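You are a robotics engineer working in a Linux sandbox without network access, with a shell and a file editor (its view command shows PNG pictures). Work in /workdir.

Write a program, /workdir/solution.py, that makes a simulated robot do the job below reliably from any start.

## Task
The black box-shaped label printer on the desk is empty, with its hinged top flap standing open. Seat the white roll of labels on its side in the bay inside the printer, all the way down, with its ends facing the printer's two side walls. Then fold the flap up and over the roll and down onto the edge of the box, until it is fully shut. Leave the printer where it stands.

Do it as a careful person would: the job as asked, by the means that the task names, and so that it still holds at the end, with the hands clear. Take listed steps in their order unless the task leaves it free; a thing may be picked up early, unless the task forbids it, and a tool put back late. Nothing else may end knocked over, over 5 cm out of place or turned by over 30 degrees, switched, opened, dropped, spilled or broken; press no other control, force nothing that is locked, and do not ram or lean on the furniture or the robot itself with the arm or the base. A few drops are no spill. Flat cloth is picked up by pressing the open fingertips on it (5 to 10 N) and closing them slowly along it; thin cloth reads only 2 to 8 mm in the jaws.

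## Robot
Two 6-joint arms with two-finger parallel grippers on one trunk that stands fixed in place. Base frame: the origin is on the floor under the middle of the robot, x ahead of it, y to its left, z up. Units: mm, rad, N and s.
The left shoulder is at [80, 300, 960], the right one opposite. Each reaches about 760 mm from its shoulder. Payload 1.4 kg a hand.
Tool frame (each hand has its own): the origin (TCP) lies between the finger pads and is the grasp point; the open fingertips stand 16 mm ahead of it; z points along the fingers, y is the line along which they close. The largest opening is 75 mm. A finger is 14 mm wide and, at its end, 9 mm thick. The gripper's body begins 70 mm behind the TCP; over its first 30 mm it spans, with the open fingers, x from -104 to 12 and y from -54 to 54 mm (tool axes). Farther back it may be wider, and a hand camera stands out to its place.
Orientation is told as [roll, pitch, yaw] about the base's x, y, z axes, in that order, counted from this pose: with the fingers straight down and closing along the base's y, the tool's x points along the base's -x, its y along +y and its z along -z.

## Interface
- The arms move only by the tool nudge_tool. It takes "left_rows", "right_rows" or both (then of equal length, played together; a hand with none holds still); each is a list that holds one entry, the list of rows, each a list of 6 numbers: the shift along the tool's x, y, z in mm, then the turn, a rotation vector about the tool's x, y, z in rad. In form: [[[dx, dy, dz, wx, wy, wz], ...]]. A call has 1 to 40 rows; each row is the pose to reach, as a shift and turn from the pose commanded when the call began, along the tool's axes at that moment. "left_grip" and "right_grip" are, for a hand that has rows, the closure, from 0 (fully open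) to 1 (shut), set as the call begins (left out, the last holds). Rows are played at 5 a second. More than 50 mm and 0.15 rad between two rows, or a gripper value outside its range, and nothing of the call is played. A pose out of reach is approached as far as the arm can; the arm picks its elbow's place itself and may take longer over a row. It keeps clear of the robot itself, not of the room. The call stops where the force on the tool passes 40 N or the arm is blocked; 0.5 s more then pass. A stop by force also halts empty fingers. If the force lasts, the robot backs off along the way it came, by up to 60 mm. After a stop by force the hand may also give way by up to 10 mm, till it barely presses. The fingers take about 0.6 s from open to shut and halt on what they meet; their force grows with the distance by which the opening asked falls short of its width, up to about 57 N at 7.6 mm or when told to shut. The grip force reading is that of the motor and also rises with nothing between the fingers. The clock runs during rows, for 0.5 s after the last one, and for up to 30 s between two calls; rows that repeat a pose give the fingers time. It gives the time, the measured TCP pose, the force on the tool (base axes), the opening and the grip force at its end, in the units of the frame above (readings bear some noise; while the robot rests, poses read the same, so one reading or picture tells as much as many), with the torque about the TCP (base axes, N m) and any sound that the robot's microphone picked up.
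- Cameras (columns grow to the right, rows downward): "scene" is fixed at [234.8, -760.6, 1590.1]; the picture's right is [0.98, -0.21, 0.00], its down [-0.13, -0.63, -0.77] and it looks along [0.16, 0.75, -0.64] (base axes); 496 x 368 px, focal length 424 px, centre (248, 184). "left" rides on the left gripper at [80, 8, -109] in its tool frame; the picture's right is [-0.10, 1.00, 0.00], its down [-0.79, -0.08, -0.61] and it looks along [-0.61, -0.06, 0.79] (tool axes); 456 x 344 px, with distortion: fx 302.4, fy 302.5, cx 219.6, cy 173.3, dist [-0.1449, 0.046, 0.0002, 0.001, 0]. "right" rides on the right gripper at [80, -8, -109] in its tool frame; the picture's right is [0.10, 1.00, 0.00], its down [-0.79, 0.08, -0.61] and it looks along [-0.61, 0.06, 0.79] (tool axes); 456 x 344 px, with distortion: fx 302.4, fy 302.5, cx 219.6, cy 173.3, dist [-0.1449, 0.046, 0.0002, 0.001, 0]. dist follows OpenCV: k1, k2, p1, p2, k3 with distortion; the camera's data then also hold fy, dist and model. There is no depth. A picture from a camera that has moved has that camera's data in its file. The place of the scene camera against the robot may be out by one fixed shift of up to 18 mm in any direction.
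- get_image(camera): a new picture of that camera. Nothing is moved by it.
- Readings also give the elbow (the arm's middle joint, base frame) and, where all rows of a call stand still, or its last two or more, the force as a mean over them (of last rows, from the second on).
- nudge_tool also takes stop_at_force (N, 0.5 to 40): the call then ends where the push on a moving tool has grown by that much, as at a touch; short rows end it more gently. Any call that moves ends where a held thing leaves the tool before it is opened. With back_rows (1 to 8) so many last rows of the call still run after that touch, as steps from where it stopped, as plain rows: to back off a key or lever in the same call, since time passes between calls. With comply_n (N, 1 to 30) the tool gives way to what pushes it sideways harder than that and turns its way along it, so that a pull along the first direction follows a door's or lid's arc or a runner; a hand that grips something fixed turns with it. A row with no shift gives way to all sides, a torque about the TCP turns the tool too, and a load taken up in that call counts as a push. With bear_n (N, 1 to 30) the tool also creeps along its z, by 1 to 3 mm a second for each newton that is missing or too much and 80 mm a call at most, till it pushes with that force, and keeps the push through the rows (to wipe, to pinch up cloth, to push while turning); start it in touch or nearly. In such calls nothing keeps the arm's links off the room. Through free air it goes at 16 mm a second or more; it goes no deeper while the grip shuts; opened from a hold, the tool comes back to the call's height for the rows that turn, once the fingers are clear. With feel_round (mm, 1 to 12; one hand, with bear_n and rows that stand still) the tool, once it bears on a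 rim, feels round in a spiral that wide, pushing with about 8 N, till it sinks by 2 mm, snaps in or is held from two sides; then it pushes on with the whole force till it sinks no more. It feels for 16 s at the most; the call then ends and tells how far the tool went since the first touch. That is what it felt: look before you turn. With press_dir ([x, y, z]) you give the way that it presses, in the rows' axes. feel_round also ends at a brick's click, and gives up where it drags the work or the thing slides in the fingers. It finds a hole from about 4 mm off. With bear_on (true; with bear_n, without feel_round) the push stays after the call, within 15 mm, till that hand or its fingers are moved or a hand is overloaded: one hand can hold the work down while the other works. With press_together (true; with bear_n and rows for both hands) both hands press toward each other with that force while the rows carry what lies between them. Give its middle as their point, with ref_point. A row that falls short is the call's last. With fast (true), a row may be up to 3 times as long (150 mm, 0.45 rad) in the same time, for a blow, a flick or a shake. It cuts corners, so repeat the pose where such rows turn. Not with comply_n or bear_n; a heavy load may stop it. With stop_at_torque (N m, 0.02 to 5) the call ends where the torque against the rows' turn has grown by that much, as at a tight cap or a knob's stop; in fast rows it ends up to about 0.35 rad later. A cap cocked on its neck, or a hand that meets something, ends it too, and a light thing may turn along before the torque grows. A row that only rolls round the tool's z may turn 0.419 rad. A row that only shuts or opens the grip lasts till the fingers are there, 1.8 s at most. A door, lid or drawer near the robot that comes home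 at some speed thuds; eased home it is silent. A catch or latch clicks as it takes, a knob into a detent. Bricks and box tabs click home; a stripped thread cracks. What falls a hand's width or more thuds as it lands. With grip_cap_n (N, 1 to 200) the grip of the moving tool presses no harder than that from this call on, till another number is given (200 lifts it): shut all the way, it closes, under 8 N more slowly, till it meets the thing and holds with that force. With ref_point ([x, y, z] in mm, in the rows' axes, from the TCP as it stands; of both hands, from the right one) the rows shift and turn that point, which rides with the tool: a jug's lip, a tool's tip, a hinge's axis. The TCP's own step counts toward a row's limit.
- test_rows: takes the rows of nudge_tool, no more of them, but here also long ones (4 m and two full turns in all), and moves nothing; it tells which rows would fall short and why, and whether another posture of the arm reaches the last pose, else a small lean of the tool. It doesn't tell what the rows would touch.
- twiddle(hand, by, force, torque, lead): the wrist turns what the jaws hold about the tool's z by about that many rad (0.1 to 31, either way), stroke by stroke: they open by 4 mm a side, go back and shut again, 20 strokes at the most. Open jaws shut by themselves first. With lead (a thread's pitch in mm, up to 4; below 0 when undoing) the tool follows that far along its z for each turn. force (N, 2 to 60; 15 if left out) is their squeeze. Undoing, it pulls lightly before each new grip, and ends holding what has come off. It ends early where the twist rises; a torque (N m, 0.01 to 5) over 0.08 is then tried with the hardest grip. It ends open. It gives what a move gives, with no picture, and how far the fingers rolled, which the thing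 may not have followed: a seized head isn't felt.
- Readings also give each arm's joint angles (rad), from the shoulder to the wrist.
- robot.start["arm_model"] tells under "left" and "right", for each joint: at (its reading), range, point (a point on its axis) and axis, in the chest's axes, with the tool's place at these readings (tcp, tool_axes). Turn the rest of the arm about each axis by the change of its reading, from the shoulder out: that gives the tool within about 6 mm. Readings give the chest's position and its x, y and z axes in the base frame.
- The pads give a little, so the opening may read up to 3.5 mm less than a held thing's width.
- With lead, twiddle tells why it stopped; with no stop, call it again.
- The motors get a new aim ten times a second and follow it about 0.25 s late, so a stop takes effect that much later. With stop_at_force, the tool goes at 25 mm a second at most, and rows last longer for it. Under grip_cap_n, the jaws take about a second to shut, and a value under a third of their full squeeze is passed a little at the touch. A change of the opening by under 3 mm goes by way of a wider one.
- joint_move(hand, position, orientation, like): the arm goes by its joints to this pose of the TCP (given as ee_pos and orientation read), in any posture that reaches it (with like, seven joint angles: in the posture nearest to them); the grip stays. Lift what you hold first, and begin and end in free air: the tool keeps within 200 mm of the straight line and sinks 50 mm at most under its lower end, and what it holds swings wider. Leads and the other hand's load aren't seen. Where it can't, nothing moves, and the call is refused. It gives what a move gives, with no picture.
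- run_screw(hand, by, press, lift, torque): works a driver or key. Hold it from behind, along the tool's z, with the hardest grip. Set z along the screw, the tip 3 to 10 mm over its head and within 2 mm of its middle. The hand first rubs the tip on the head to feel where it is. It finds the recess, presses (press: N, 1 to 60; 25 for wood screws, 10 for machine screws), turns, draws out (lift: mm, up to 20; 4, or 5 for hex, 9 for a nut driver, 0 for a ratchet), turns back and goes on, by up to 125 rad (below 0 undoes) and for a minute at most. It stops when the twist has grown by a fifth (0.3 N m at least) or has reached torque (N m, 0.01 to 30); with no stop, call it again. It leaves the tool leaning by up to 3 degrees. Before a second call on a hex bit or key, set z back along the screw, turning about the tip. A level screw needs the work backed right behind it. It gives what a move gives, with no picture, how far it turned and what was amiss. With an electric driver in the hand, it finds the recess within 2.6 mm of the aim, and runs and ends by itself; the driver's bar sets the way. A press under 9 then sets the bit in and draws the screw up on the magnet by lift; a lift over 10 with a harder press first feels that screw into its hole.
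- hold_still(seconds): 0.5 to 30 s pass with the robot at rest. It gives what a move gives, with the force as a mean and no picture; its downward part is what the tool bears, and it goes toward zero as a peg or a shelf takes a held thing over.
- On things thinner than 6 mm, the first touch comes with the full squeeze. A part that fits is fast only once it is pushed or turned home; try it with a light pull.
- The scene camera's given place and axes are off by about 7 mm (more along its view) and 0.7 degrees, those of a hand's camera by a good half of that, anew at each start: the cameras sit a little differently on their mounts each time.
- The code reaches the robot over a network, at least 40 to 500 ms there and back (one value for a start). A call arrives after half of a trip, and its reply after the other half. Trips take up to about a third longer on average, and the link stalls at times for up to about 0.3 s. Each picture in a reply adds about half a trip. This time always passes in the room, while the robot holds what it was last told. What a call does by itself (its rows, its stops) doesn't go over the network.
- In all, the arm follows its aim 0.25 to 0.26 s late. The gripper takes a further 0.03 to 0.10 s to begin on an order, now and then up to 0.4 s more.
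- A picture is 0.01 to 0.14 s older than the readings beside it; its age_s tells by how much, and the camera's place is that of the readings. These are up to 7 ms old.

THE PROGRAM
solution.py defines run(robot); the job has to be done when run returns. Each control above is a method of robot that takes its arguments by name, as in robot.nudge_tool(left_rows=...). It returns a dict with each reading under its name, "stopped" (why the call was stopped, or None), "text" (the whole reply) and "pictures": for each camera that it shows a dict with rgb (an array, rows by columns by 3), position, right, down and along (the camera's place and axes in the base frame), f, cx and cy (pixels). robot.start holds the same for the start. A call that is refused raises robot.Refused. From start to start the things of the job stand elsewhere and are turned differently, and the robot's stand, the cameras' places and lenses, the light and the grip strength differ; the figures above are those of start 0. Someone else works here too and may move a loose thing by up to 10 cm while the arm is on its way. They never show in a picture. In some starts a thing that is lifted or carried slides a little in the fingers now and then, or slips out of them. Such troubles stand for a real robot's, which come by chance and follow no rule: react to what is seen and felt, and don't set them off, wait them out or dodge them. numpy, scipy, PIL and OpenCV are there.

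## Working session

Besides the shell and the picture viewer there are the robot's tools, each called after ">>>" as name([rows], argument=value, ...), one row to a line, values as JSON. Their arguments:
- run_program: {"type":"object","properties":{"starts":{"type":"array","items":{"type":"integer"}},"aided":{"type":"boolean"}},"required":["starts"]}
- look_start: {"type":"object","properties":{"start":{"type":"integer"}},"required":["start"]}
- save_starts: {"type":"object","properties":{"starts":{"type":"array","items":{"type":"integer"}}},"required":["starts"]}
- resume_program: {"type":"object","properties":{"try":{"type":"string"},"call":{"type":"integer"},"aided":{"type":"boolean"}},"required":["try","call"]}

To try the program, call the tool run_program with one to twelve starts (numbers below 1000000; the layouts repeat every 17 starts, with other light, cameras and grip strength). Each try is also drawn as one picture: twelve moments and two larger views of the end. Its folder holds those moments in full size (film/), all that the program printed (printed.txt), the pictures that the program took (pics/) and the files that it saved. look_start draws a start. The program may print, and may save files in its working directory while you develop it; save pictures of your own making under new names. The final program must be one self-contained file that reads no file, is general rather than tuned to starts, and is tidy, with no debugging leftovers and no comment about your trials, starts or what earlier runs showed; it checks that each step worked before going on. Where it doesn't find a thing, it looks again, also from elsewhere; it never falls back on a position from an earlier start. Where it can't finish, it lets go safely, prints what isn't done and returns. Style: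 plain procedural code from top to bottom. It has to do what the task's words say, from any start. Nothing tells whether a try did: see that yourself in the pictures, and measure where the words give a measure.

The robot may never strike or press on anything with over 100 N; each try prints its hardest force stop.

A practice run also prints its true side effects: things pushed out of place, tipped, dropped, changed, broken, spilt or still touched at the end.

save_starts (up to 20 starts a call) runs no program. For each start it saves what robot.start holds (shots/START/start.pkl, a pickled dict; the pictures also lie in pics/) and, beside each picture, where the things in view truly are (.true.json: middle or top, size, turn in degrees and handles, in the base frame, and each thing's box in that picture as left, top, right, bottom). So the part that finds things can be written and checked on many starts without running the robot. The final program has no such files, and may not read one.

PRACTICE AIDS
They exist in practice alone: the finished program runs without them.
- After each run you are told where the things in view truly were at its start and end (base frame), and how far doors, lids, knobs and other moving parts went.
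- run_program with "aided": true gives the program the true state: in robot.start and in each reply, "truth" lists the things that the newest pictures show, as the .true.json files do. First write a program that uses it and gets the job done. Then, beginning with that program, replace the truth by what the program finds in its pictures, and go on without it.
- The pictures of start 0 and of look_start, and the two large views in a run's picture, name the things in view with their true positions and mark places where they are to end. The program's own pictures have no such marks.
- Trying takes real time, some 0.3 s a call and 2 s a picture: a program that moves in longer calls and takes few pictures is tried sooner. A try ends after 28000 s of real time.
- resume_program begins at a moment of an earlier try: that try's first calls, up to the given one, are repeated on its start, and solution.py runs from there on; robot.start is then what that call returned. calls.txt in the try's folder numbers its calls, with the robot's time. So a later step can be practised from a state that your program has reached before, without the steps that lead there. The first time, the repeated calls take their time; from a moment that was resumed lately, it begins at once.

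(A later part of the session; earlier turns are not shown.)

```bash
cd /workdir/dev; cat p1_geom.py p0_const.py p2_kin.py
```

```text
from types import SimpleNamespace

import cv2
import numpy as np
from scipy.optimize import least_squares
from scipy.spatial.transform import Rotation

X, Y, Z = np.eye(3)


# ---------------------------------------------------------------- poses (4 x 4 matrices)

def frame(position=(0, 0, 0), turn=(0, 0, 0)):
    pose = np.eye(4)
    pose[:3, :3] = cv2.Rodrigues(np.array(turn, float))[0]
    pose[:3, 3] = position
    return pose


def inv(pose):
    return np.linalg.inv(pose)


def apply(pose, points):
    return np.asarray(points, float) @ pose[:3, :3].T + pose[:3, 3]


def turn_of(pose):
    return Rotation.from_matrix(pose[:3, :3]).as_rotvec()


def yaw_of(pose):
    return np.arctan2(pose[1, 0], pose[0, 0])


def unit(vectors):
    return vectors / (np.linalg.norm(vectors, axis=-1, keepdims=True) + 1e-12)


def wrap(angle, period=2 * np.pi):
    return (angle + period / 2) % period - period / 2


def raised(pose, height):
    return frame(height * Z) @ pose


def backed(pose, distance):
    return pose @ frame(-distance * Z)


DOWNWARD = frame(turn=np.pi * Y)


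def read_pose(reply, hand):
    turn = Rotation.from_euler("xyz", reply[hand + "_orientation"]).as_rotvec()
    return frame(reply[hand + "_ee_pos"], turn) @ DOWNWARD

DESK = 750.0
LEVER = 200.0                       # mm that count as much as one radian

# The roll's frame: origin in its middle, x along its axis.
ROLL_RADIUS, ROLL_HALF, CORE_RADIUS = 35.0, 50.0, 12.5

# The printer's frame: origin on the desk under the bay's middle, x toward the hinge, z up.
BOX_FRONT, BOX_BACK, BOX_HALF, BOX_TOP, BOX_CORNER = -113.5, 65.0, 74.3, 74.6, 17.0
GUIDE_TOP, SEAT = 61.5, 43.0        # top of the bay's end guides; height of a seated roll's axis
HINGE, LID_OPEN = np.array([63.0, 0.0, 76.0]), np.radians(100)
LID_HALF = 73.5
LID_PROFILE = [(-2.6, 0), (-2.6, 22), (-29, 50), (-135, 50), (-179.5, 10), (-179.5, 0)]

# One finger's outline as the hand camera sees it, in tool axes, y counted from its pad.
FINGER = np.array([[-39.6, 0.3, -32.6], [-15.9, 0, 3.2], [-4.3, 0, 14.9], [5, 0.2, 16],
                   [6.9, 2.2, 15], [7.4, 6.9, -13.1], [8.6, 21.1, -50.3]])

# Balls (x, y, z, radius) in tool axes that cover the open hand, its camera and the wrist.
HAND_BALLS = np.array(
    [[x, side * y, z, radius] for side in (-1, 1) for x, y, z, radius in
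     [(0, 42, 10, 6), (-4, 43, -8, 8), (-2, 47, -30, 9), (-24, 43, -20, 8), (0, 52, -52, 12), (-22, 52, -48, 11),
      (-45, 48, -45, 11), (-66, 52, -51, 11), (-86, 52, -52, 12),
      (-4, 46, -80, 17), (-45, 44, -80, 18), (-88, 40, -82, 18)]]
    + [[-4, 0, -84, 17], [-88, 0, -84, 17], [-44, 0, -115, 40], [-44, 0, -167, 48], [35, 0, -122, 14], [84, 0, -113, 22]])

STICTION = np.array([0.002, 0.011, 0, 0.006, 0.004, 0.004, 0.004])    # rad that each joint trails its aim by
OFFSET_SPREAD = np.array([0.015, 0.025, 0.001, 0.03, 0.04, 0.04, 0.07])    # rad that a joint's reading may be off by

BAY_HEIGHTS = np.array([128, 103, 78, 58])    # of the roll's axis on its way into the bay
LID_EDGE, LID_HALF_SHUT = [-181, 0, 7], np.radians(42)


# ---------------------------------------------------------------- arm model

def make_arm(start, hand):
    model = start["arm_model"][hand]
    chest = frame(start["chest position"], Rotation.from_matrix(np.array(start["chest axes"]).T).as_rotvec())
    tool = frame(model["tcp"], Rotation.from_matrix(np.array(model["tool_axes"]).T).as_rotvec())
    low, high = np.array(model["range"]).T
    joints = np.array(start[hand + "_joint angles"])
    mount = inv(read_pose(start, hand)) @ make_view(start["pictures"][hand]).pose
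    return SimpleNamespace(
        name=hand, side=1 if hand == "left" else -1, chest=chest, tool=tool, low=low, high=high,
        points=np.array(model["point"]), axes=unit(np.array(model["axis"])), at=np.array(model["at"]),
        offsets=np.zeros(7), sightings=[], aim=joints, lags=np.array([-STICTION, STICTION]), astray=True,
        held=None, mount=mount, given_mount=mount, mount_share=0)


def forward(arm, joints):
    """Tool poses for a batch of true joint angles, and a point on and the direction of each joint's axis."""
    joints = np.reshape(joints, (-1, 7))
    pose = np.tile(arm.chest, (len(joints), 1, 1))
    points, axes = [], []
    for i, (point, axis) in enumerate(zip(arm.points, arm.axes)):
        points.append(pose[:, :3, :3] @ point + pose[:, :3, 3])
        axes.append(pose[:, :3, :3] @ axis)
        step = np.tile(np.eye(4), (len(joints), 1, 1))
        step[:, :3, :3] = Rotation.from_rotvec(np.outer(joints[:, i] - arm.at[i], axis)).as_matrix()
        step[:, :3, 3] = point - step[:, :3, :3] @ point
        pose = pose @ step
    return pose @ arm.tool, np.stack(points, 1), np.stack(axes, 1)


def pose_errors(goals, poses):
    turns = Rotation.from_matrix(goals[:, :3, :3] @ poses[:, :3, :3].transpose(0, 2, 1)).as_rotvec()
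    return np.concatenate([goals[:, :3, 3] - poses[:, :3, 3], LEVER * turns], 1)


def solve_joints(arm, goals):
    """Joint readings for a batch of true poses, and the room to a joint's end or a straight elbow (< 0: none)."""
    goals = np.reshape(goals, (-1, 4, 4))
    joints = np.tile(arm.at, (len(goals), 1))
    for _ in range(30):
        poses, points, axes = forward(arm, joints + arm.offsets)
        error = pose_errors(goals, poses)
        effects = np.concatenate([np.cross(axes, poses[:, None, :3, 3] - points), LEVER * axes], 2)
        damped = effects.transpose(0, 2, 1) @ effects + 20 * np.eye(6)
        step = (effects @ np.linalg.solve(damped, error[..., None]))[..., 0]
        step /= np.maximum(1, np.abs(step).max(1, keepdims=True) / 0.35)
        joints = np.clip(joints + step, arm.low, arm.high)
    room = np.minimum(joints - arm.low, arm.high - joints)[:, arm.high > arm.low].min(1)
    bend = (np.cross(unit(points[:, 3] - points[:, 1]), unit(points[:, 4] - points[:, 3])) * axes[:, 3]).sum(1)
    room = np.minimum(room, np.where(joints[:, 3] < np.pi / 2, bend / 2 - 0.1, 1))
    miss = np.linalg.norm(error, axis=1)
    return joints, np.where(miss < 0.5, room, -miss / LEVER)


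def joints_now(job, arm):
    return np.array(job.reply[arm.name + "_joint angles"])


def tool_pose(job, arm):
    """Where the tool truly is: its reading, corrected by the joints' offsets."""
    read, true = forward(arm, joints_now(job, arm) + [0 * arm.offsets, arm.offsets])[0]
    return true @ inv(read) @ read_pose(job.reply, arm.name)


def arm_balls(arm, joints):
    """Centres and radii of balls that cover the hand, what it holds and the arm, for a batch of readings."""
    poses, points, axes = forward(arm, joints + arm.offsets)
    balls = HAND_BALLS
    if arm.held is not None:
        rims = np.vstack([circle(x, ROLL_RADIUS - 10, 8) for x in (-40, -15, 15, 40)])
        balls = np.vstack([balls, np.column_stack([apply(arm.held, rims), np.full(len(rims), 10)])])
    hand = balls[:, :3] @ poses[:, :3, :3].transpose(0, 2, 1) + poses[:, None, :3, 3]
    links = np.stack([points[:, a] + part * (points[:, b] - points[:, a])
                      for a, b, count in ((1, 3, 5), (3, 4, 5), (4, 5, 2))
                      for part in np.linspace(0, 1, count + 1)[1:]] + [points[:, 5] + 17 * axes[:, 5]], 1)
    return np.concatenate([hand, links], 1), np.concatenate([balls[:, 3], np.full(links.shape[1], 45)])


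def box_distance(points, low, high):
    outside = np.maximum(np.subtract(low, points), np.subtract(points, high))
    return np.linalg.norm(np.maximum(outside, 0), axis=-1) + np.minimum(outside.max(-1), 0)


def lid_distance(points, angle):
    local = apply(inv(lid_frame(angle)), points)
    slope = (local[..., ::2] - LID_PROFILE[3]) @ unit(np.array([-40.0, 44.5]))
    return np.maximum(box_distance(local, [-186, -LID_HALF, 0], [0, LID_HALF, 50]), slope)


def clearance(job, arm, joints, ignore=()):
    """The least distance to the desk, the printer, the roll and the other arm, for a batch of readings."""
    centres, radii = arm_balls(arm, np.reshape(joints, (-1, 7)))
    other = job.arms[arm.side > 0]
    others, other_radii = arm_balls(other, joints_now(job, other)[None])
    gaps = {"desk": centres[..., 2] - DESK + 3,
            "arm": (np.linalg.norm(centres[:, :, None] - others[0], axis=-1) - other_radii).min(-1) - 15}
    if job.printer is not None:
        local = apply(inv(job.printer), centres)
        box = box_distance(local, [BOX_FRONT - 5, -BOX_HALF, -50], [BOX_BACK, BOX_HALF, BOX_TOP + 3])
        gaps["box"] = np.maximum(box, -box_distance(local, [-62, -53, 0], [60, 53, 200]))
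        gaps["lid"] = lid_distance(local, job.lid)
    if job.roll is not None and arm.held is None:
        gaps["roll"] = box_distance(apply(inv(job.roll), centres), [-35, -15, -15], [35, 15, 15]) - 20
    return np.min([(gap - radii).min(1) for name, gap in gaps.items() if name not in ignore], 0)


def choose(job, arm, options, costs, margin, ignore=(), near=None):
    """Index of the cheapest option (a list of poses) that is in reach and clear, or None."""
    options = np.array(options)
    joints, room = solve_joints(arm, options)
    joints, room = joints.reshape(len(options), -1, 7), room.reshape(len(options), -1).min(1)
    far = np.abs(joints[:, 0] - (joints_now(job, arm) if near is None else near)).max(1)
    costs = np.array(costs) + 2 * np.maximum(0.2 - room, 0) + 0.05 * far
    best, best_cost = None, np.inf
    for index in np.argsort(costs):
        if room[index] > 0.06 and costs[index] < best_cost:
            gap = clearance(job, arm, joints[index], ignore).min()
            cost = costs[index] + 0.02 * max(margin + 12 - gap, 0)
            if gap > margin and cost < best_cost:
                best, best_cost = index, cost
    return best


# ---------------------------------------------------------------- moving

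def play(job, arm, path, grip=None):
    """Aim the joints along a path, one row for each entry. False if the robot stopped on the way."""
    closure = {} if grip is None else {arm.name + "_grip": grip}
    poses = forward(arm, np.vstack([arm.aim, path]))[0]
    rows = [np.append(step[:3, 3], turn_of(step)).tolist() for step in inv(poses[0]) @ poses[1:]]
    try:
        job.reply = job.robot.nudge_tool(**{arm.name + "_rows": [rows]}, **closure)
    except job.robot.Refused:
        return False
    arm.aim = path[-1]
    job.clicked |= "click" in job.reply["text"]
    trace(job, "play", arm)
    if job.reply["stopped"] or "short by" in job.reply["text"]:
        arm.aim, arm.astray = joints_now(job, arm), True
        return False
    return True


def take_aim(job, arm):
    """Tell the robot outright to aim where the arm is, so that later rows begin at a known pose."""
    joints = within_range(arm, joints_now(job, arm))
    pose = forward(arm, joints)[0][0]
    orientation = Rotation.from_matrix((pose @ DOWNWARD)[:3, :3]).as_euler("xyz")
    try:
        job.reply = job.robot.joint_move(hand=arm.name, position=pose[:3, 3].tolist(),
                                         orientation=orientation.tolist(), like=joints.tolist())
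    except job.robot.Refused:
        return
    arm.aim, arm.astray = joints, bool(job.reply["stopped"])
    trace(job, "play", arm)


def within_range(arm, joints):
    return np.clip(joints, arm.low + 0.015, arm.high - 0.015) * (arm.high > arm.low)


def glide(job, arm, path):
    """Lead the joints smoothly through these readings, and learn how far friction makes them lag either way."""
    last = joints_now(job, arm)
    lead = np.clip(arm.aim - last, arm.lags[0] - 0.01, arm.lags[1] + 0.01)
    way, rows = np.zeros(7), [arm.aim] * 4
    for joints in path:
        moved = np.abs(joints - last) > STICTION / 2
        way, last = np.where(moved, np.sign(joints - last), way), np.where(moved, joints, last)
        rows.append(within_range(arm, joints + np.select([way < 0, way > 0], arm.lags, lead)))
    rows = np.array(rows + rows[-1:] * 5)
    if not play(job, arm, np.array([np.convolve(angles, [1, 2, 3, 2, 1], "valid") / 9 for angles in rows.T]).T):
        return False
    surprise = np.clip(arm.aim - joints_now(job, arm) - np.where(way < 0, *arm.lags), -0.02, 0.02) * (way != 0)
    trace(job, "glide", arm, target=path[-1], way=way)
    lags = np.sort(arm.lags + surprise * (0.45 + 0.15 * np.array([-way, way])), axis=0)
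    arm.lags = np.clip(lags, -0.022 - STICTION, 0.012 + STICTION)
    return True


def follow(job, arm, corners, speed):
    """Go from where the arm is through these joint readings, at speed mm a row at most."""
    corners = np.vstack([joints_now(job, arm), corners])
    dense = np.vstack([corners[0]] + [np.linspace(a, b, 6)[1:] for a, b in zip(corners, corners[1:])])
    poses = forward(arm, dense)[0]
    steps = pose_errors(poses[1:], poses[:-1])
    steps = np.max([np.linalg.norm(steps[:, :3], axis=1), 1.6 * np.linalg.norm(steps[:, 3:], axis=1),
                    350 * np.abs(np.diff(dense, axis=0))[:, :5].max(1)], axis=0)
    length = np.append(0, np.cumsum(steps + 1e-6))
    count = int(np.ceil(length[-1] / speed))
    path = np.array([np.interp(np.linspace(0, length[-1], count + 1)[1:], length, angles) for angles in dense.T]).T
    return all(glide(job, arm, part) for part in np.array_split(path, 1 + count // 28))


def line_to(job, arm, goal):
    """Joint readings along the straight way to the goal, or None if part of it is out of reach."""
    start = tool_pose(job, arm)
    shift, turn = goal[:3, 3] - start[:3, 3], turn_of(goal @ inv(start))
    count = int(max(np.linalg.norm(shift) / 15, np.linalg.norm(turn) / 0.08)) + 1
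    poses = [frame(start[:3, 3] + part * shift, part * turn) @ frame(turn=turn_of(start))
             for part in np.linspace(0, 1, count + 1)[1:]]
    joints, room = solve_joints(arm, poses)
    return joints if room.min() > 0 else None


def leaned(arm, pose, lean):
    """The pose tipped about the TCP so that the fingers point further away from the shoulder."""
    outward = unit((pose[:3, 3] - apply(arm.chest, arm.points[0])) * [1, 1, 0])
    return frame(pose[:3, 3], lean * np.cross(outward, Z)) @ frame(turn=turn_of(pose))


def move(job, arm, goal, speed=15.0):
    """A short straight move. Where the goal is out of reach, the hand leans as much as it must."""
    path = line_to(job, arm, goal)
    if path is None:
        joints, room = solve_joints(arm, [leaned(arm, goal, lean) for lean in np.arange(0, 0.4, 0.03)])
        path = joints[np.argmax(np.minimum(room, 0.02))]
    return follow(job, arm, path, speed)


def settle(job, arm, goal, within):
    """Move to the goal and correct for what the joints fall short by."""
    for _ in range(4):
        error = pose_errors(goal[None], tool_pose(job, arm)[None])[0]
        if np.linalg.norm(error * [1, 1, 0.5, 0.4, 0.4, 0.4]) < within:
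            break
        if not move(job, arm, goal):
            return False
    return True


def travel(job, arm, goal, margin=22.0):
    """Take the empty hand to the goal on a way that keeps clear of everything known. False if there is none."""
    if arm.astray:
        take_aim(job, arm)
    now, start = joints_now(job, arm), tool_pose(job, arm)
    (end,), room = solve_joints(arm, goal)
    if room[0] <= 0:
        return False
    ways = [line_to(job, arm, goal), np.linspace(now, end, 25)]
    for up, back in ((30, 0), (50, 50), (90, 0), (90, 100), (140, 170)):
        vias = solve_joints(arm, [frame([-back, 0, up]) @ pose for pose in (start, goal)])[0]
        ways.append(np.vstack([np.linspace(now, vias[0], 8), np.linspace(*vias, 20), np.linspace(vias[1], end, 8)]))
    needed = min(margin, clearance(job, arm, [now, end]).min() - 3)
    for way in ways:
        if way is not None and clearance(job, arm, way).min() > needed:
            return follow(job, arm, way, 30)
    return False


def rest(job, arm):
    """Bring the hand back toward the robot, out of the way."""
    goal = frame([260, arm.side * 340, 965], -0.1 * Y) @ DOWNWARD
    if np.linalg.norm(tool_pose(job, arm)[:3, 3] - goal[:3, 3]) < 25 or travel(job, arm, goal):
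        return True
    return move(job, arm, frame([-30, 0, 50]) @ tool_pose(job, arm), 12) and travel(job, arm, goal, 8)


def carry(job, arm, goal):
    """Take what the hand holds straight across to the goal, no higher than what lies between asks for."""
    if arm.astray:
        take_aim(job, arm)
    now, start = joints_now(job, arm), tool_pose(job, arm)
    end = solve_joints(arm, goal)[0][0]
    parts, lifts, leans = np.linspace(0, 1, 15), np.arange(0, 170, 15), np.arange(0, 0.7, 0.1)
    poses = forward(arm, now + np.outer(np.minimum(1.5 * parts, 1), end - now) + arm.offsets)[0]
    poses[:, :3, 3] = start[:3, 3] + np.outer(parts, goal[:3, 3] - start[:3, 3])
    poses[:, 2, 3] = min(start[2, 3], goal[2, 3])
    joints, room = solve_joints(arm, [leaned(arm, raised(pose, lift), lean)
                                      for pose in poses for lift in lifts for lean in leans])
    joints, room = joints.reshape(len(parts), len(lifts), -1, 7), room.reshape(len(parts), len(lifts), -1)
    joints = np.take_along_axis(joints, np.argmax(room > 0.05, 2)[..., None, None], 2)[:, :, 0]
    needed = min(16, clearance(job, arm, [now, end]).min() - 3)
    free = (clearance(job, arm, joints).reshape(len(parts), -1) > needed) & (room.max(2) > 0.05)
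    lowest = np.argmax(free, 1)
    lowest[0], lowest[-1] = np.round((np.array([start[2, 3], goal[2, 3]]) - poses[0, 2, 3]) / lifts[1])
    levels = [min(max(lowest - 3 * np.maximum(np.abs(np.arange(len(parts)) - at) - 1, 0)), len(lifts) - 1)
              for at in range(len(parts))]
    way = [now] + [joints[at, levels[at]] for at in range(1, len(parts) - 1)] + [end]
    dense = np.vstack([np.linspace(a, b, 4) for a, b in zip(way, way[1:])])
    trace(job, "carry", arm, levels=levels, needed=needed, gap=clearance(job, arm, dense).min())
    return clearance(job, arm, dense).min() > needed - 8 and follow(job, arm, way[1:], 18)


def set_grip(job, arm, closure):
    play(job, arm, np.tile(arm.aim, (5, 1)), closure)
```

```bash
cd /workdir/dev; cat p3_cam.py p4_models.py
```

```text
# ---------------------------------------------------------------- pictures and edge fitting

def make_view(picture):
    """A picture with its camera pose, brightness and tint (green against red and blue)."""
    axes = np.array([picture["right"], picture["down"], picture["along"]]).T
    rgb = np.asarray(picture["rgb"], np.float32)
    soft = np.log(cv2.GaussianBlur(rgb, (0, 0), 1.2) + 8)
    return SimpleNamespace(
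        pose=frame(picture["position"], Rotation.from_matrix(axes).as_rotvec()),
        focal=np.array([picture["f"], picture.get("fy", picture["f"])]),
        centre=np.array([picture["cx"], picture["cy"]]),
        dist=np.array(picture.get("dist", np.zeros(5)), float),
        rgb=rgb, grey=cv2.GaussianBlur(rgb.mean(2), (0, 0), 0.6),
        tint=soft[..., 1] - (soft[..., 0] + soft[..., 2]) / 2,
        clear=np.ones(rgb.shape[:2], np.float32))


def pixels(view, points):
    """Pixels of points given in the camera's frame."""
    flat = points[..., :2] / np.maximum(points[..., 2:], 1.0)
    radius2 = np.minimum((flat ** 2).sum(-1, keepdims=True), 1.6)
    k1, k2, p1, p2, k3 = view.dist
    skew = np.array([p2, p1])
    gain = 1 + radius2 * (k1 + radius2 * (k2 + radius2 * k3)) + 2 * (flat @ skew)[..., None]
    return np.clip((flat * gain + radius2 * skew) * view.focal + view.centre, -5000, 5000)


def sample(image, uv):
    """The image's values at pixels uv, 0 outside of it."""
    flat = uv.reshape(-1, 2).astype(np.float32)
    padded = np.concatenate([flat, np.zeros((1024 - len(flat) % 1024, 2), np.float32)])
    values = cv2.remap(image, padded.reshape(-1, 1024, 2), None, cv2.INTER_LINEAR)
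    return values.ravel()[:len(flat)].reshape(uv.shape[:-1])


def paint(view, polygons, grow):
    """Mask that is 0 within grow pixels of the polygons and 1 elsewhere."""
    mask = np.ones_like(view.clear)
    for polygon in polygons:
        corners = np.round(polygon).astype(np.int32)
        cv2.fillPoly(mask, [corners], 0)
        cv2.polylines(mask, [corners], True, 0, 2 * grow + 1)
    return mask


def outline(view, pose, corners):
    """The corners of a convex body that form its outline, clockwise in the picture."""
    points = apply(pose, corners)
    flat = points[:, :2] / np.maximum(points[:, 2:], 1.0)
    return corners[cv2.convexHull(flat.astype(np.float32), returnPoints=False)[:, 0]]


def chain(corners, sign, closed=True):
    """Segments (start, end, sign); sign 1: brighter to the right of the way in the picture, 0: either."""
    corners = np.asarray(corners, float)
    ends = np.roll(corners, -1, 0)
    rows = np.column_stack([corners, ends, np.full(len(corners), sign)])
    return rows if closed else rows[:-1]


def spread(segments, spacing):
    """Points along the segments as rows (point, direction, sign)."""
    along = segments[:, 3:6] - segments[:, :3]
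    counts = np.ceil(np.linalg.norm(along, axis=1) / spacing - 0.01).astype(int).clip(1)
    index = np.repeat(np.arange(len(segments)), counts)
    part = np.concatenate([(np.arange(count) + 0.5) / count for count in counts])
    points = segments[index, :3] + part[:, None] * along[index]
    return np.column_stack([points, unit(along[index]), segments[index, 6]])


def in_picture(view, pose, edges):
    """Pixels of the edge points, their normals to the right, and which of them are in clear view."""
    points = apply(pose, edges[:, :3])
    uv = pixels(view, points)
    way = unit(pixels(view, apply(pose, edges[:, :3] + 0.1 * edges[:, 3:6])) - uv)
    inside = np.all((uv > 3) & (uv < np.array(view.grey.shape[::-1]) - 4), axis=1)
    return uv, way[:, ::-1] * [-1, 1], inside & (points[:, 2] > 20) & (sample(view.clear, uv) > 0.9)


def seek_edges(view, uv, normal, sign, reach, tint_gain):
    """Offset along each normal to the likeliest edge within reach, and its strength from 0 to 1."""
    steps = np.arange(-reach - 1.5, reach + 1.6, 0.5)
    lines = uv[:, None] + steps[:, None] * normal[:, None]
    lines = lines + np.array([-1.5, 0, 1.5])[:, None, None, None] * (normal[:, ::-1] * [1, -1])[:, None]
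    lines = np.clip(lines, 0, np.array(view.grey.shape[::-1]) - 1)
    grey = sample(view.grey, lines).mean(0)
    slope = grey[:, 4:] - grey[:, :-4]
    slope = np.where(sign[:, None] == 0, np.abs(slope), sign[:, None] * slope)
    level = (grey[:, 4:] + grey[:, :-4]) / 2
    if tint_gain:
        tint = sample(view.tint, lines).mean(0)
        lit = np.clip(level / 40 - 2, 0, 1)
        slope = slope + tint_gain * lit * np.clip(tint[:, 4:] - tint[:, :-4], -0.01, 0.01)
    before, peak, after = slope[:, :-2], slope[:, 1:-1], slope[:, 2:]
    strength = np.maximum(peak, 0) ** 2
    strength = strength / (strength + (2.5 + 0.02 * level[:, 1:-1]) ** 2) * (peak >= before) * (peak > after)
    merit = strength * (1 + np.maximum(peak, 0) / 60) * np.exp(-(steps[3:-3] / reach) ** 2)
    at = np.arange(len(uv)), merit.argmax(1)
    fine = 0.25 * (after[at] - before[at]) / np.maximum(2 * peak[at] - before[at] - after[at], 1e-6)
    return steps[3:-3][at[1]] + np.clip(fine, -0.5, 0.5), strength[at]


def fit_edges(view, edges_of, place, count, reaches, tint_gain=0):
    """Fit a model to the picture. place(x) is its pose in the camera, x being count standard deviations.

    The result holds x, the pose, the number of edge points in view and the share that met an edge."""
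    x = np.zeros(count)
    for reach in (*reaches, None):
        pose = place(x)
        edges = edges_of(view, pose)
        uv, normal, seen = in_picture(view, pose, edges)
        if seen.sum() < 12:
            return SimpleNamespace(x=x, pose=pose, seen=0, share=0.0, score=0.0)
        edges, uv, normal = edges[seen], uv[seen], normal[seen]
        offset, strength = seek_edges(view, uv, normal, edges[:, 6], reach or 2, tint_gain)
        if reach is None:
            break
        moved = [pixels(view, apply(place(x + step), edges[:, :3])) for step in 1e-3 * np.eye(count)]
        jacobian = 1e3 * ((np.array(moved) - uv) * normal).sum(2).T
        step = np.zeros(count)
        for width in (0.8, 0.5, 0.4, 0.35):
            miss = (offset - jacobian @ step) / (0.4 + width * reach)
            weighted = jacobian.T * strength / (1 + miss ** 2) ** 2 / (1 + 0.3 * reach) ** 2
            step = np.linalg.solve(weighted @ jacobian + np.eye(count), weighted @ offset - x)
        x = x + step
    met = strength * np.exp(-(offset / 1.3) ** 2)
    return SimpleNamespace(x=x, pose=pose, seen=len(met), share=met.mean(), score=met.sum())


# ---------------------------------------------------------------- edge models

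def lid_frame(angle):
    return frame(HINGE, angle * Y)


def lid_corners(angle):
    return apply(lid_frame(angle), [[x, y, z] for x, z in LID_PROFILE for y in (-LID_HALF, LID_HALF)])


def box_corners():
    side = BOX_HALF - BOX_CORNER
    back, front = BOX_BACK - BOX_CORNER, BOX_FRONT + BOX_CORNER
    ring = np.array([[x + BOX_CORNER * np.cos(angle), y + BOX_CORNER * np.sin(angle), 0]
                     for k, (x, y) in enumerate([(back, side), (front, side), (front, -side), (back, -side)])
                     for angle in (k + np.linspace(0, 1, 4)) * np.pi / 2])
    return np.vstack([ring + BOX_TOP * Z, 0.977 * ring + 3 * Z])


def circle(x, radius, count):
    angles = np.linspace(0, 2 * np.pi, count, endpoint=False)
    return np.column_stack([np.full(count, x), radius * np.cos(angles), radius * np.sin(angles)])


def top_face(x0, x1, y0, y1, z):
    return chain([[x0, y0, z], [x0, y1, z], [x1, y1, z], [x1, y0, z]], 1)


BOX = box_corners()
ROLL = np.vstack([circle(-ROLL_HALF, ROLL_RADIUS, 48), circle(ROLL_HALF, ROLL_RADIUS, 48)])
ROLL_INSIDE = np.vstack([ROLL[::4] * [along, 0.7, 0.7] for along in (0.15, 0.5, 0.8)])
DECK_EDGES = spread(np.vstack([
    top_face(-68, -62.8, -52.4, 52.4, 77.4),
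    chain([[-110.4, -56.6, 72], [-114.4, -56.6, 72], [-114.4, 56.6, 72], [-110.4, 56.6, 72]], 0, False)]), 4)
BAY_EDGES = spread(np.vstack([
    top_face(-44, 44, 53.1, 58.9, GUIDE_TOP), top_face(-44, 44, -58.9, -53.1, GUIDE_TOP),
    top_face(37.7, 42.2, -53, 53, 35.7)[::2], top_face(-42.2, -37.7, -53, 53, 35.7)[::2]]), 4)


def beside(view, pose, edges, rim):
    """The edge points that the body with this outline doesn't cover in the picture."""
    mask = paint(view, [pixels(view, apply(pose, rim))], 2)
    return edges[sample(mask, pixels(view, apply(pose, edges[:, :3]))) > 0.5]


def shows_from_bay(eye, points):
    """Which points inside the printer (its frame) the eye sees over the walls and the guides."""
    def crossing(height):
        return np.abs(points + (eye - points) * ((height - points[:, 2]) / (eye[2] - points[:, 2]))[:, None])
    over_walls = (points[:, 2] > BOX_TOP) | np.all(crossing(BOX_TOP)[:, :2] < [58, 69], axis=1)
    return over_walls & ((points[:, 2] > GUIDE_TOP - 1) | (crossing(GUIDE_TOP)[:, 1] < 52))


def printer_outline(view, pose, lid_angle=LID_OPEN):
    box, lid = outline(view, pose, BOX), outline(view, pose, lid_corners(lid_angle))
    return np.vstack([beside(view, pose, spread(chain(box, -1), 4), lid),
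                      beside(view, pose, spread(chain(lid, -1), 6), box)])


def printer_edges(view, pose, lid_angle=LID_OPEN):
    inner = np.vstack([DECK_EDGES, BAY_EDGES[shows_from_bay(inv(pose)[:3, 3], BAY_EDGES[:, :3])]])
    inner = beside(view, pose, inner, outline(view, pose, lid_corners(lid_angle)))
    return np.vstack([printer_outline(view, pose, lid_angle), inner])


def roll_outline(view, pose, sign=0):
    return spread(chain(outline(view, pose, ROLL), sign), 4.6)


def roll_edges(view, pose, sign=0):
    """The roll's outline and, where an end shows, that end's near rim and its core."""
    eye = inv(pose)[:3, 3]
    edges = roll_outline(view, pose, sign)
    if abs(eye[0]) < ROLL_HALF + 0.12 * np.linalg.norm(eye):
        return edges
    end = np.sign(eye[0])
    rim = spread(chain(circle(end * ROLL_HALF, ROLL_RADIUS, 48), 0), 5)
    core = spread(chain(circle(end * ROLL_HALF, CORE_RADIUS, 18), end), 5)
    return np.vstack([edges, rim[rim[:, 1:3] @ eye[1:] > ROLL_RADIUS ** 2], core])


def finger_edges(hand, width):
    finger = FINGER + width / 2 * Y
    side = 1 if hand == "left" else -1
    slide = np.array([[6.3, width / 2 - 5, -63.4], [6.6, width / 2 - 31, -63.6]]) * [1, side, 1]
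    return spread(np.vstack([chain(finger, -1, False), chain(finger * [1, -1, 1], 1, False),
                             chain(slide, side, False)]), 2.5)


def mask_fingers(view, mount, width):
    finger = np.vstack([[-60, 0, -64], FINGER, [8, 26, -68], [0, 26, -100]]) + width / 2 * Y
    body = np.array([[7, -62, -62], [7, 62, -62], [7, 62, -90], [7, -62, -90]])
    shapes = [finger, finger * [1, -1, 1], body]
    view.clear = paint(view, [pixels(view, apply(inv(mount), shape)) for shape in shapes], 4)


# ---------------------------------------------------------------- finding things in a picture

DESK_BLOCKS = [(x, y, 0) for x in range(300, 801, 100) for y in range(-600, 601, 100)]


def contrast(view, cue, uv, inward):
    """How much higher the cue is inside than outside, for a batch of outlines."""
    clear = sample(view.clear, uv + inward) * sample(view.clear, uv - inward)
    steps = (sample(cue, uv + inward) - sample(cue, uv - inward)) * clear
    return steps.sum(1) / (clear.sum(1) + 0.3 * len(inward))


def scan(view, cue, outline_of, poses, count, blocks=DESK_BLOCKS):
    """The best places for an outline with the cue high inside; poses give the heights and turns to try."""
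    to_camera = inv(view.pose)
    shifts = np.array([[x, y, 0] for x in range(-45, 50, 10) for y in range(-45, 50, 10)], float)
    size = np.array(cue.shape[::-1])
    found = []
    for block in blocks:
        middle = apply(to_camera, np.add(block, (DESK + 40) * Z))
        if middle[2] < 60 or np.any(np.abs(pixels(view, middle) - size / 2) > size / 2 + 60):
            continue
        gap = 7 * view.focal[0] / middle[2]
        for pose in poses:
            pose = frame(block) @ pose
            edges = outline_of(view, to_camera @ pose)
            if len(edges) < 20:
                continue
            kept = edges[::1 + len(edges) // 50]
            normal = in_picture(view, to_camera @ pose, kept)[1]
            uv = pixels(view, apply(to_camera, apply(pose, kept[:, :3]) + shifts[:, None]))
            scores = contrast(view, cue, uv, gap * normal)
            found.append((scores.max(), frame(shifts[scores.argmax()]) @ pose))
    best = []
    for _, pose in sorted(found, key=lambda entry: -entry[0]):
        if len(best) < count and all(np.linalg.norm(pose[:3, 3] - other[:3, 3]) > 25
                                     or abs(pose[:3, 0] @ other[:3, 0]) < 0.9 for other in best):
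            best.append(pose)
    return best


def placing(view, pose, shift, turn):
    """place(x) for a thing that may lie shift and turn away on the desk; the camera may be off as well."""
    def place(x):
        camera = view.pivot @ frame(view.doubt[0] * x[:3], view.doubt[1] * x[3:6]) @ inv(view.pivot) @ view.pose
        moved = frame(pose[:3, 3] + shift * np.append(x[6:8], 0), turn * x[8] * Z) @ frame(turn=turn_of(pose))
        return inv(camera) @ moved
    return place


def reaches_for(view, pose, millimetres):
    """Shrinking search ranges, in pixels, for a thing that may be that far from its expected place."""
    first = millimetres * view.focal[0] / np.linalg.norm(pose[:3, 3] - view.pose[:3, 3])
    return [reach for reach in (32, 24, 17, 12, 8, 6, 4) if reach <= max(first, 6)] + [3, 2, 2]


def fit_printer(view, pose, doubt=12, lid_angle=LID_OPEN):
    found = fit_edges(view, lambda *where: printer_edges(*where, lid_angle),
                      placing(view, pose, doubt, doubt / 100), 9, reaches_for(view, pose, doubt))
    found.world = view.pose @ found.pose
    found.good = found.share > 0.5 and found.score > 60
    return found


def refit_printer(view, pose, lid_angle=LID_OPEN):
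    """The best of several fits begun to either side, since the bay's parallel edges look alike."""
    shifts = [(0, y, 0) for y in (0, -4, 4, -8, 8, -13, 13)] + [(-6, 0, 0), (6, 0, 0)]
    return max((fit_printer(view, pose @ frame(shift), 5, lid_angle) for shift in shifts), key=lambda fit: fit.share)


def dark_cue(view):
    dark = np.clip((0.6 - view.grey / np.percentile(view.grey, 85)) / 0.25, 0, 1)
    return cv2.GaussianBlur(dark.astype(np.float32), (0, 0), 1.5)


def find_printer(view, lid_angle=LID_OPEN):
    turns = [frame(DESK * Z, yaw * Z) for yaw in np.linspace(-0.6, 0.6, 7)]
    poses = scan(view, dark_cue(view), lambda *where: printer_outline(*where, lid_angle), turns, 6)
    fits = [fit_printer(view, pose, 12, lid_angle) for pose in poses]
    return max((fit for fit in fits if fit.good), key=lambda fit: fit.score, default=None)


def sweep_for_printer(view, printer):
    """The printer's best fit in a picture whose camera may point ten degrees and more from where it is read."""
    pose = inv(view.pose) @ printer
    edges = printer_outline(view, pose)
    tilts = np.linspace(-0.27, 0.27, 19)
    turns = np.array([frame(turn=(a, b, c)) for a in tilts for b in tilts for c in np.linspace(-0.15, 0.15, 5)])
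    uv = pixels(view, apply(pose, edges[:, :3]) @ turns[:, :3, :3].transpose(0, 2, 1))
    scores = contrast(view, dark_cue(view), uv, 7 * in_picture(view, pose, edges)[1])
    fits = [fit_printer(view, view.pose @ turn @ pose, 20) for turn in turns[np.argsort(-scores)[:5]]]
    return refit_printer(view, max(fits, key=lambda fit: fit.share).world)


def without_roll(view, roll):
    """The view with a roll at this pose masked as well."""
    pose = inv(view.pose) @ roll
    mask = paint(view, [pixels(view, apply(pose, outline(view, pose, ROLL)))], 3)
    return SimpleNamespace(**{**vars(view), "clear": view.clear * mask})


def paper_cue(view):
    """1 where the picture is as white as paper, 0 on the pinkish desk and on dark things."""
    light = (view.grey > 0.55 * np.percentile(view.grey, 90)) & (view.clear > 0.5)
    counts, bins = np.histogram(view.tint[light], 200, (-0.3, 0.3))
    desk = bins[np.argmax(np.convolve(counts, [1, 2, 1], "same"))] + 0.0015
    white = np.clip((view.tint - desk - 0.004) / 0.011, 0, 1) * (view.tint < desk + 0.06)
    return cv2.GaussianBlur((white * (view.grey > 0.4 * np.percentile(view.grey, 90))).astype(np.float32), (0, 0), 1.5)


def upright(roll):
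    return abs(roll[2, 0]) > 0.97


def cover(view, pose, cue, points=ROLL_INSIDE):
    """The cue's mean at those of the roll's points that are in view."""
    uv = pixels(view, apply(pose, points))
    clear = sample(view.clear, uv)
    return (sample(cue.astype(np.float32), uv) * clear).sum() / (clear.sum() + 1)


def fit_roll(view, pose, doubt=12):
    """Fit the roll on the desk. To count, it must be white and smooth: all over, or on top if it stands on end."""
    found = fit_edges(view, roll_edges, placing(view, pose, doubt, doubt / 50), 9, reaches_for(view, pose, doubt), 500)
    found.world = view.pose @ found.pose
    ripple = np.abs(view.grey - cv2.GaussianBlur(view.grey, (0, 0), 2)) > 0.03 * (view.grey + 8)
    paper = paper_cue(without_roll(view, found.world)) - ripple
    found.white, found.rough = cover(view, found.pose, paper), cover(view, found.pose, ripple)
    top = cover(view, found.pose, paper, circle(ROLL_HALF * np.sign(found.world[2, 0]), 24, 24))
    found.sharp = found.share > 0.72 and found.score > 70
    found.good = (found.share > 0.58 and found.score > 45 and found.white > 0.5
                  or found.sharp and (found.white > 0.25 or upright(found.world) and top > 0.8))
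    return found


def find_roll(view, ruled_out=()):
    turns = [frame((DESK + ROLL_RADIUS) * Z, yaw * Z) for yaw in np.arange(10) * np.pi / 10]
    turns.append(frame((DESK + ROLL_HALF) * Z, np.pi / 2 * Y))
    fits = [fit_roll(view, pose) for pose in scan(view, paper_cue(view), roll_outline, turns, 8)]
    fits = [fit for fit in fits if sum(np.linalg.norm(fit.world[:2, 3] - pose[:2, 3]) < 25 for pose in ruled_out) < 2]
    return max((fit for fit in fits if fit.good), key=lambda fit: fit.share * fit.white, default=None)


def fit_roll_in(view, printer, pose, doubt):
    """Fit the roll where it lies in or on the printer, at any height and tilt."""
    def edges_of(view, in_camera):
        edges, local = roll_edges(view, in_camera, 1), inv(printer) @ view.pose @ in_camera
        return edges[shows_from_bay(apply(inv(printer), view.pose[:3, 3]), apply(local, edges[:, :3]))]

    def place(x):
        return inv(view.pose) @ pose @ frame(doubt * x[:3], doubt / 60 * np.append(0, x[3:]))
    found = fit_edges(view, edges_of, place, 5, reaches_for(view, pose, doubt))
    found.world = view.pose @ found.pose
    found.white = cover(view, found.pose, light_cue(view))
    shown = sample(view.clear, pixels(view, apply(found.pose, ROLL_INSIDE))).mean()
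    found.good = found.share > 0.55 and found.white > 0.6 and shown > 0.4
    return found


def light_cue(view):
    return np.clip(5 * view.grey / np.percentile(view.grey, 95) - 1.3, 0, 1).astype(np.float32)


def find_roll_in(view, printer):
    turns = [frame((DESK + height) * Z, yaw * Z) @ frame(turn=tilt * Y) for height in (60, 100)
             for yaw in np.arange(8) * np.pi / 8 for tilt in (0, -0.4, 0.4, -0.9, 0.9)]
    turns += [frame((DESK + 60) * Z, np.pi / 2 * Y)]
    blocks = [apply(printer, [x, 0, 0]) * [1, 1, 0] for x in (0, -80)]
    fits = [fit_roll_in(view, printer, pose, 15) for pose in scan(view, light_cue(view), roll_outline, turns, 10, blocks)]
    return max((fit for fit in fits if fit.good), key=lambda fit: fit.share, default=None)
```

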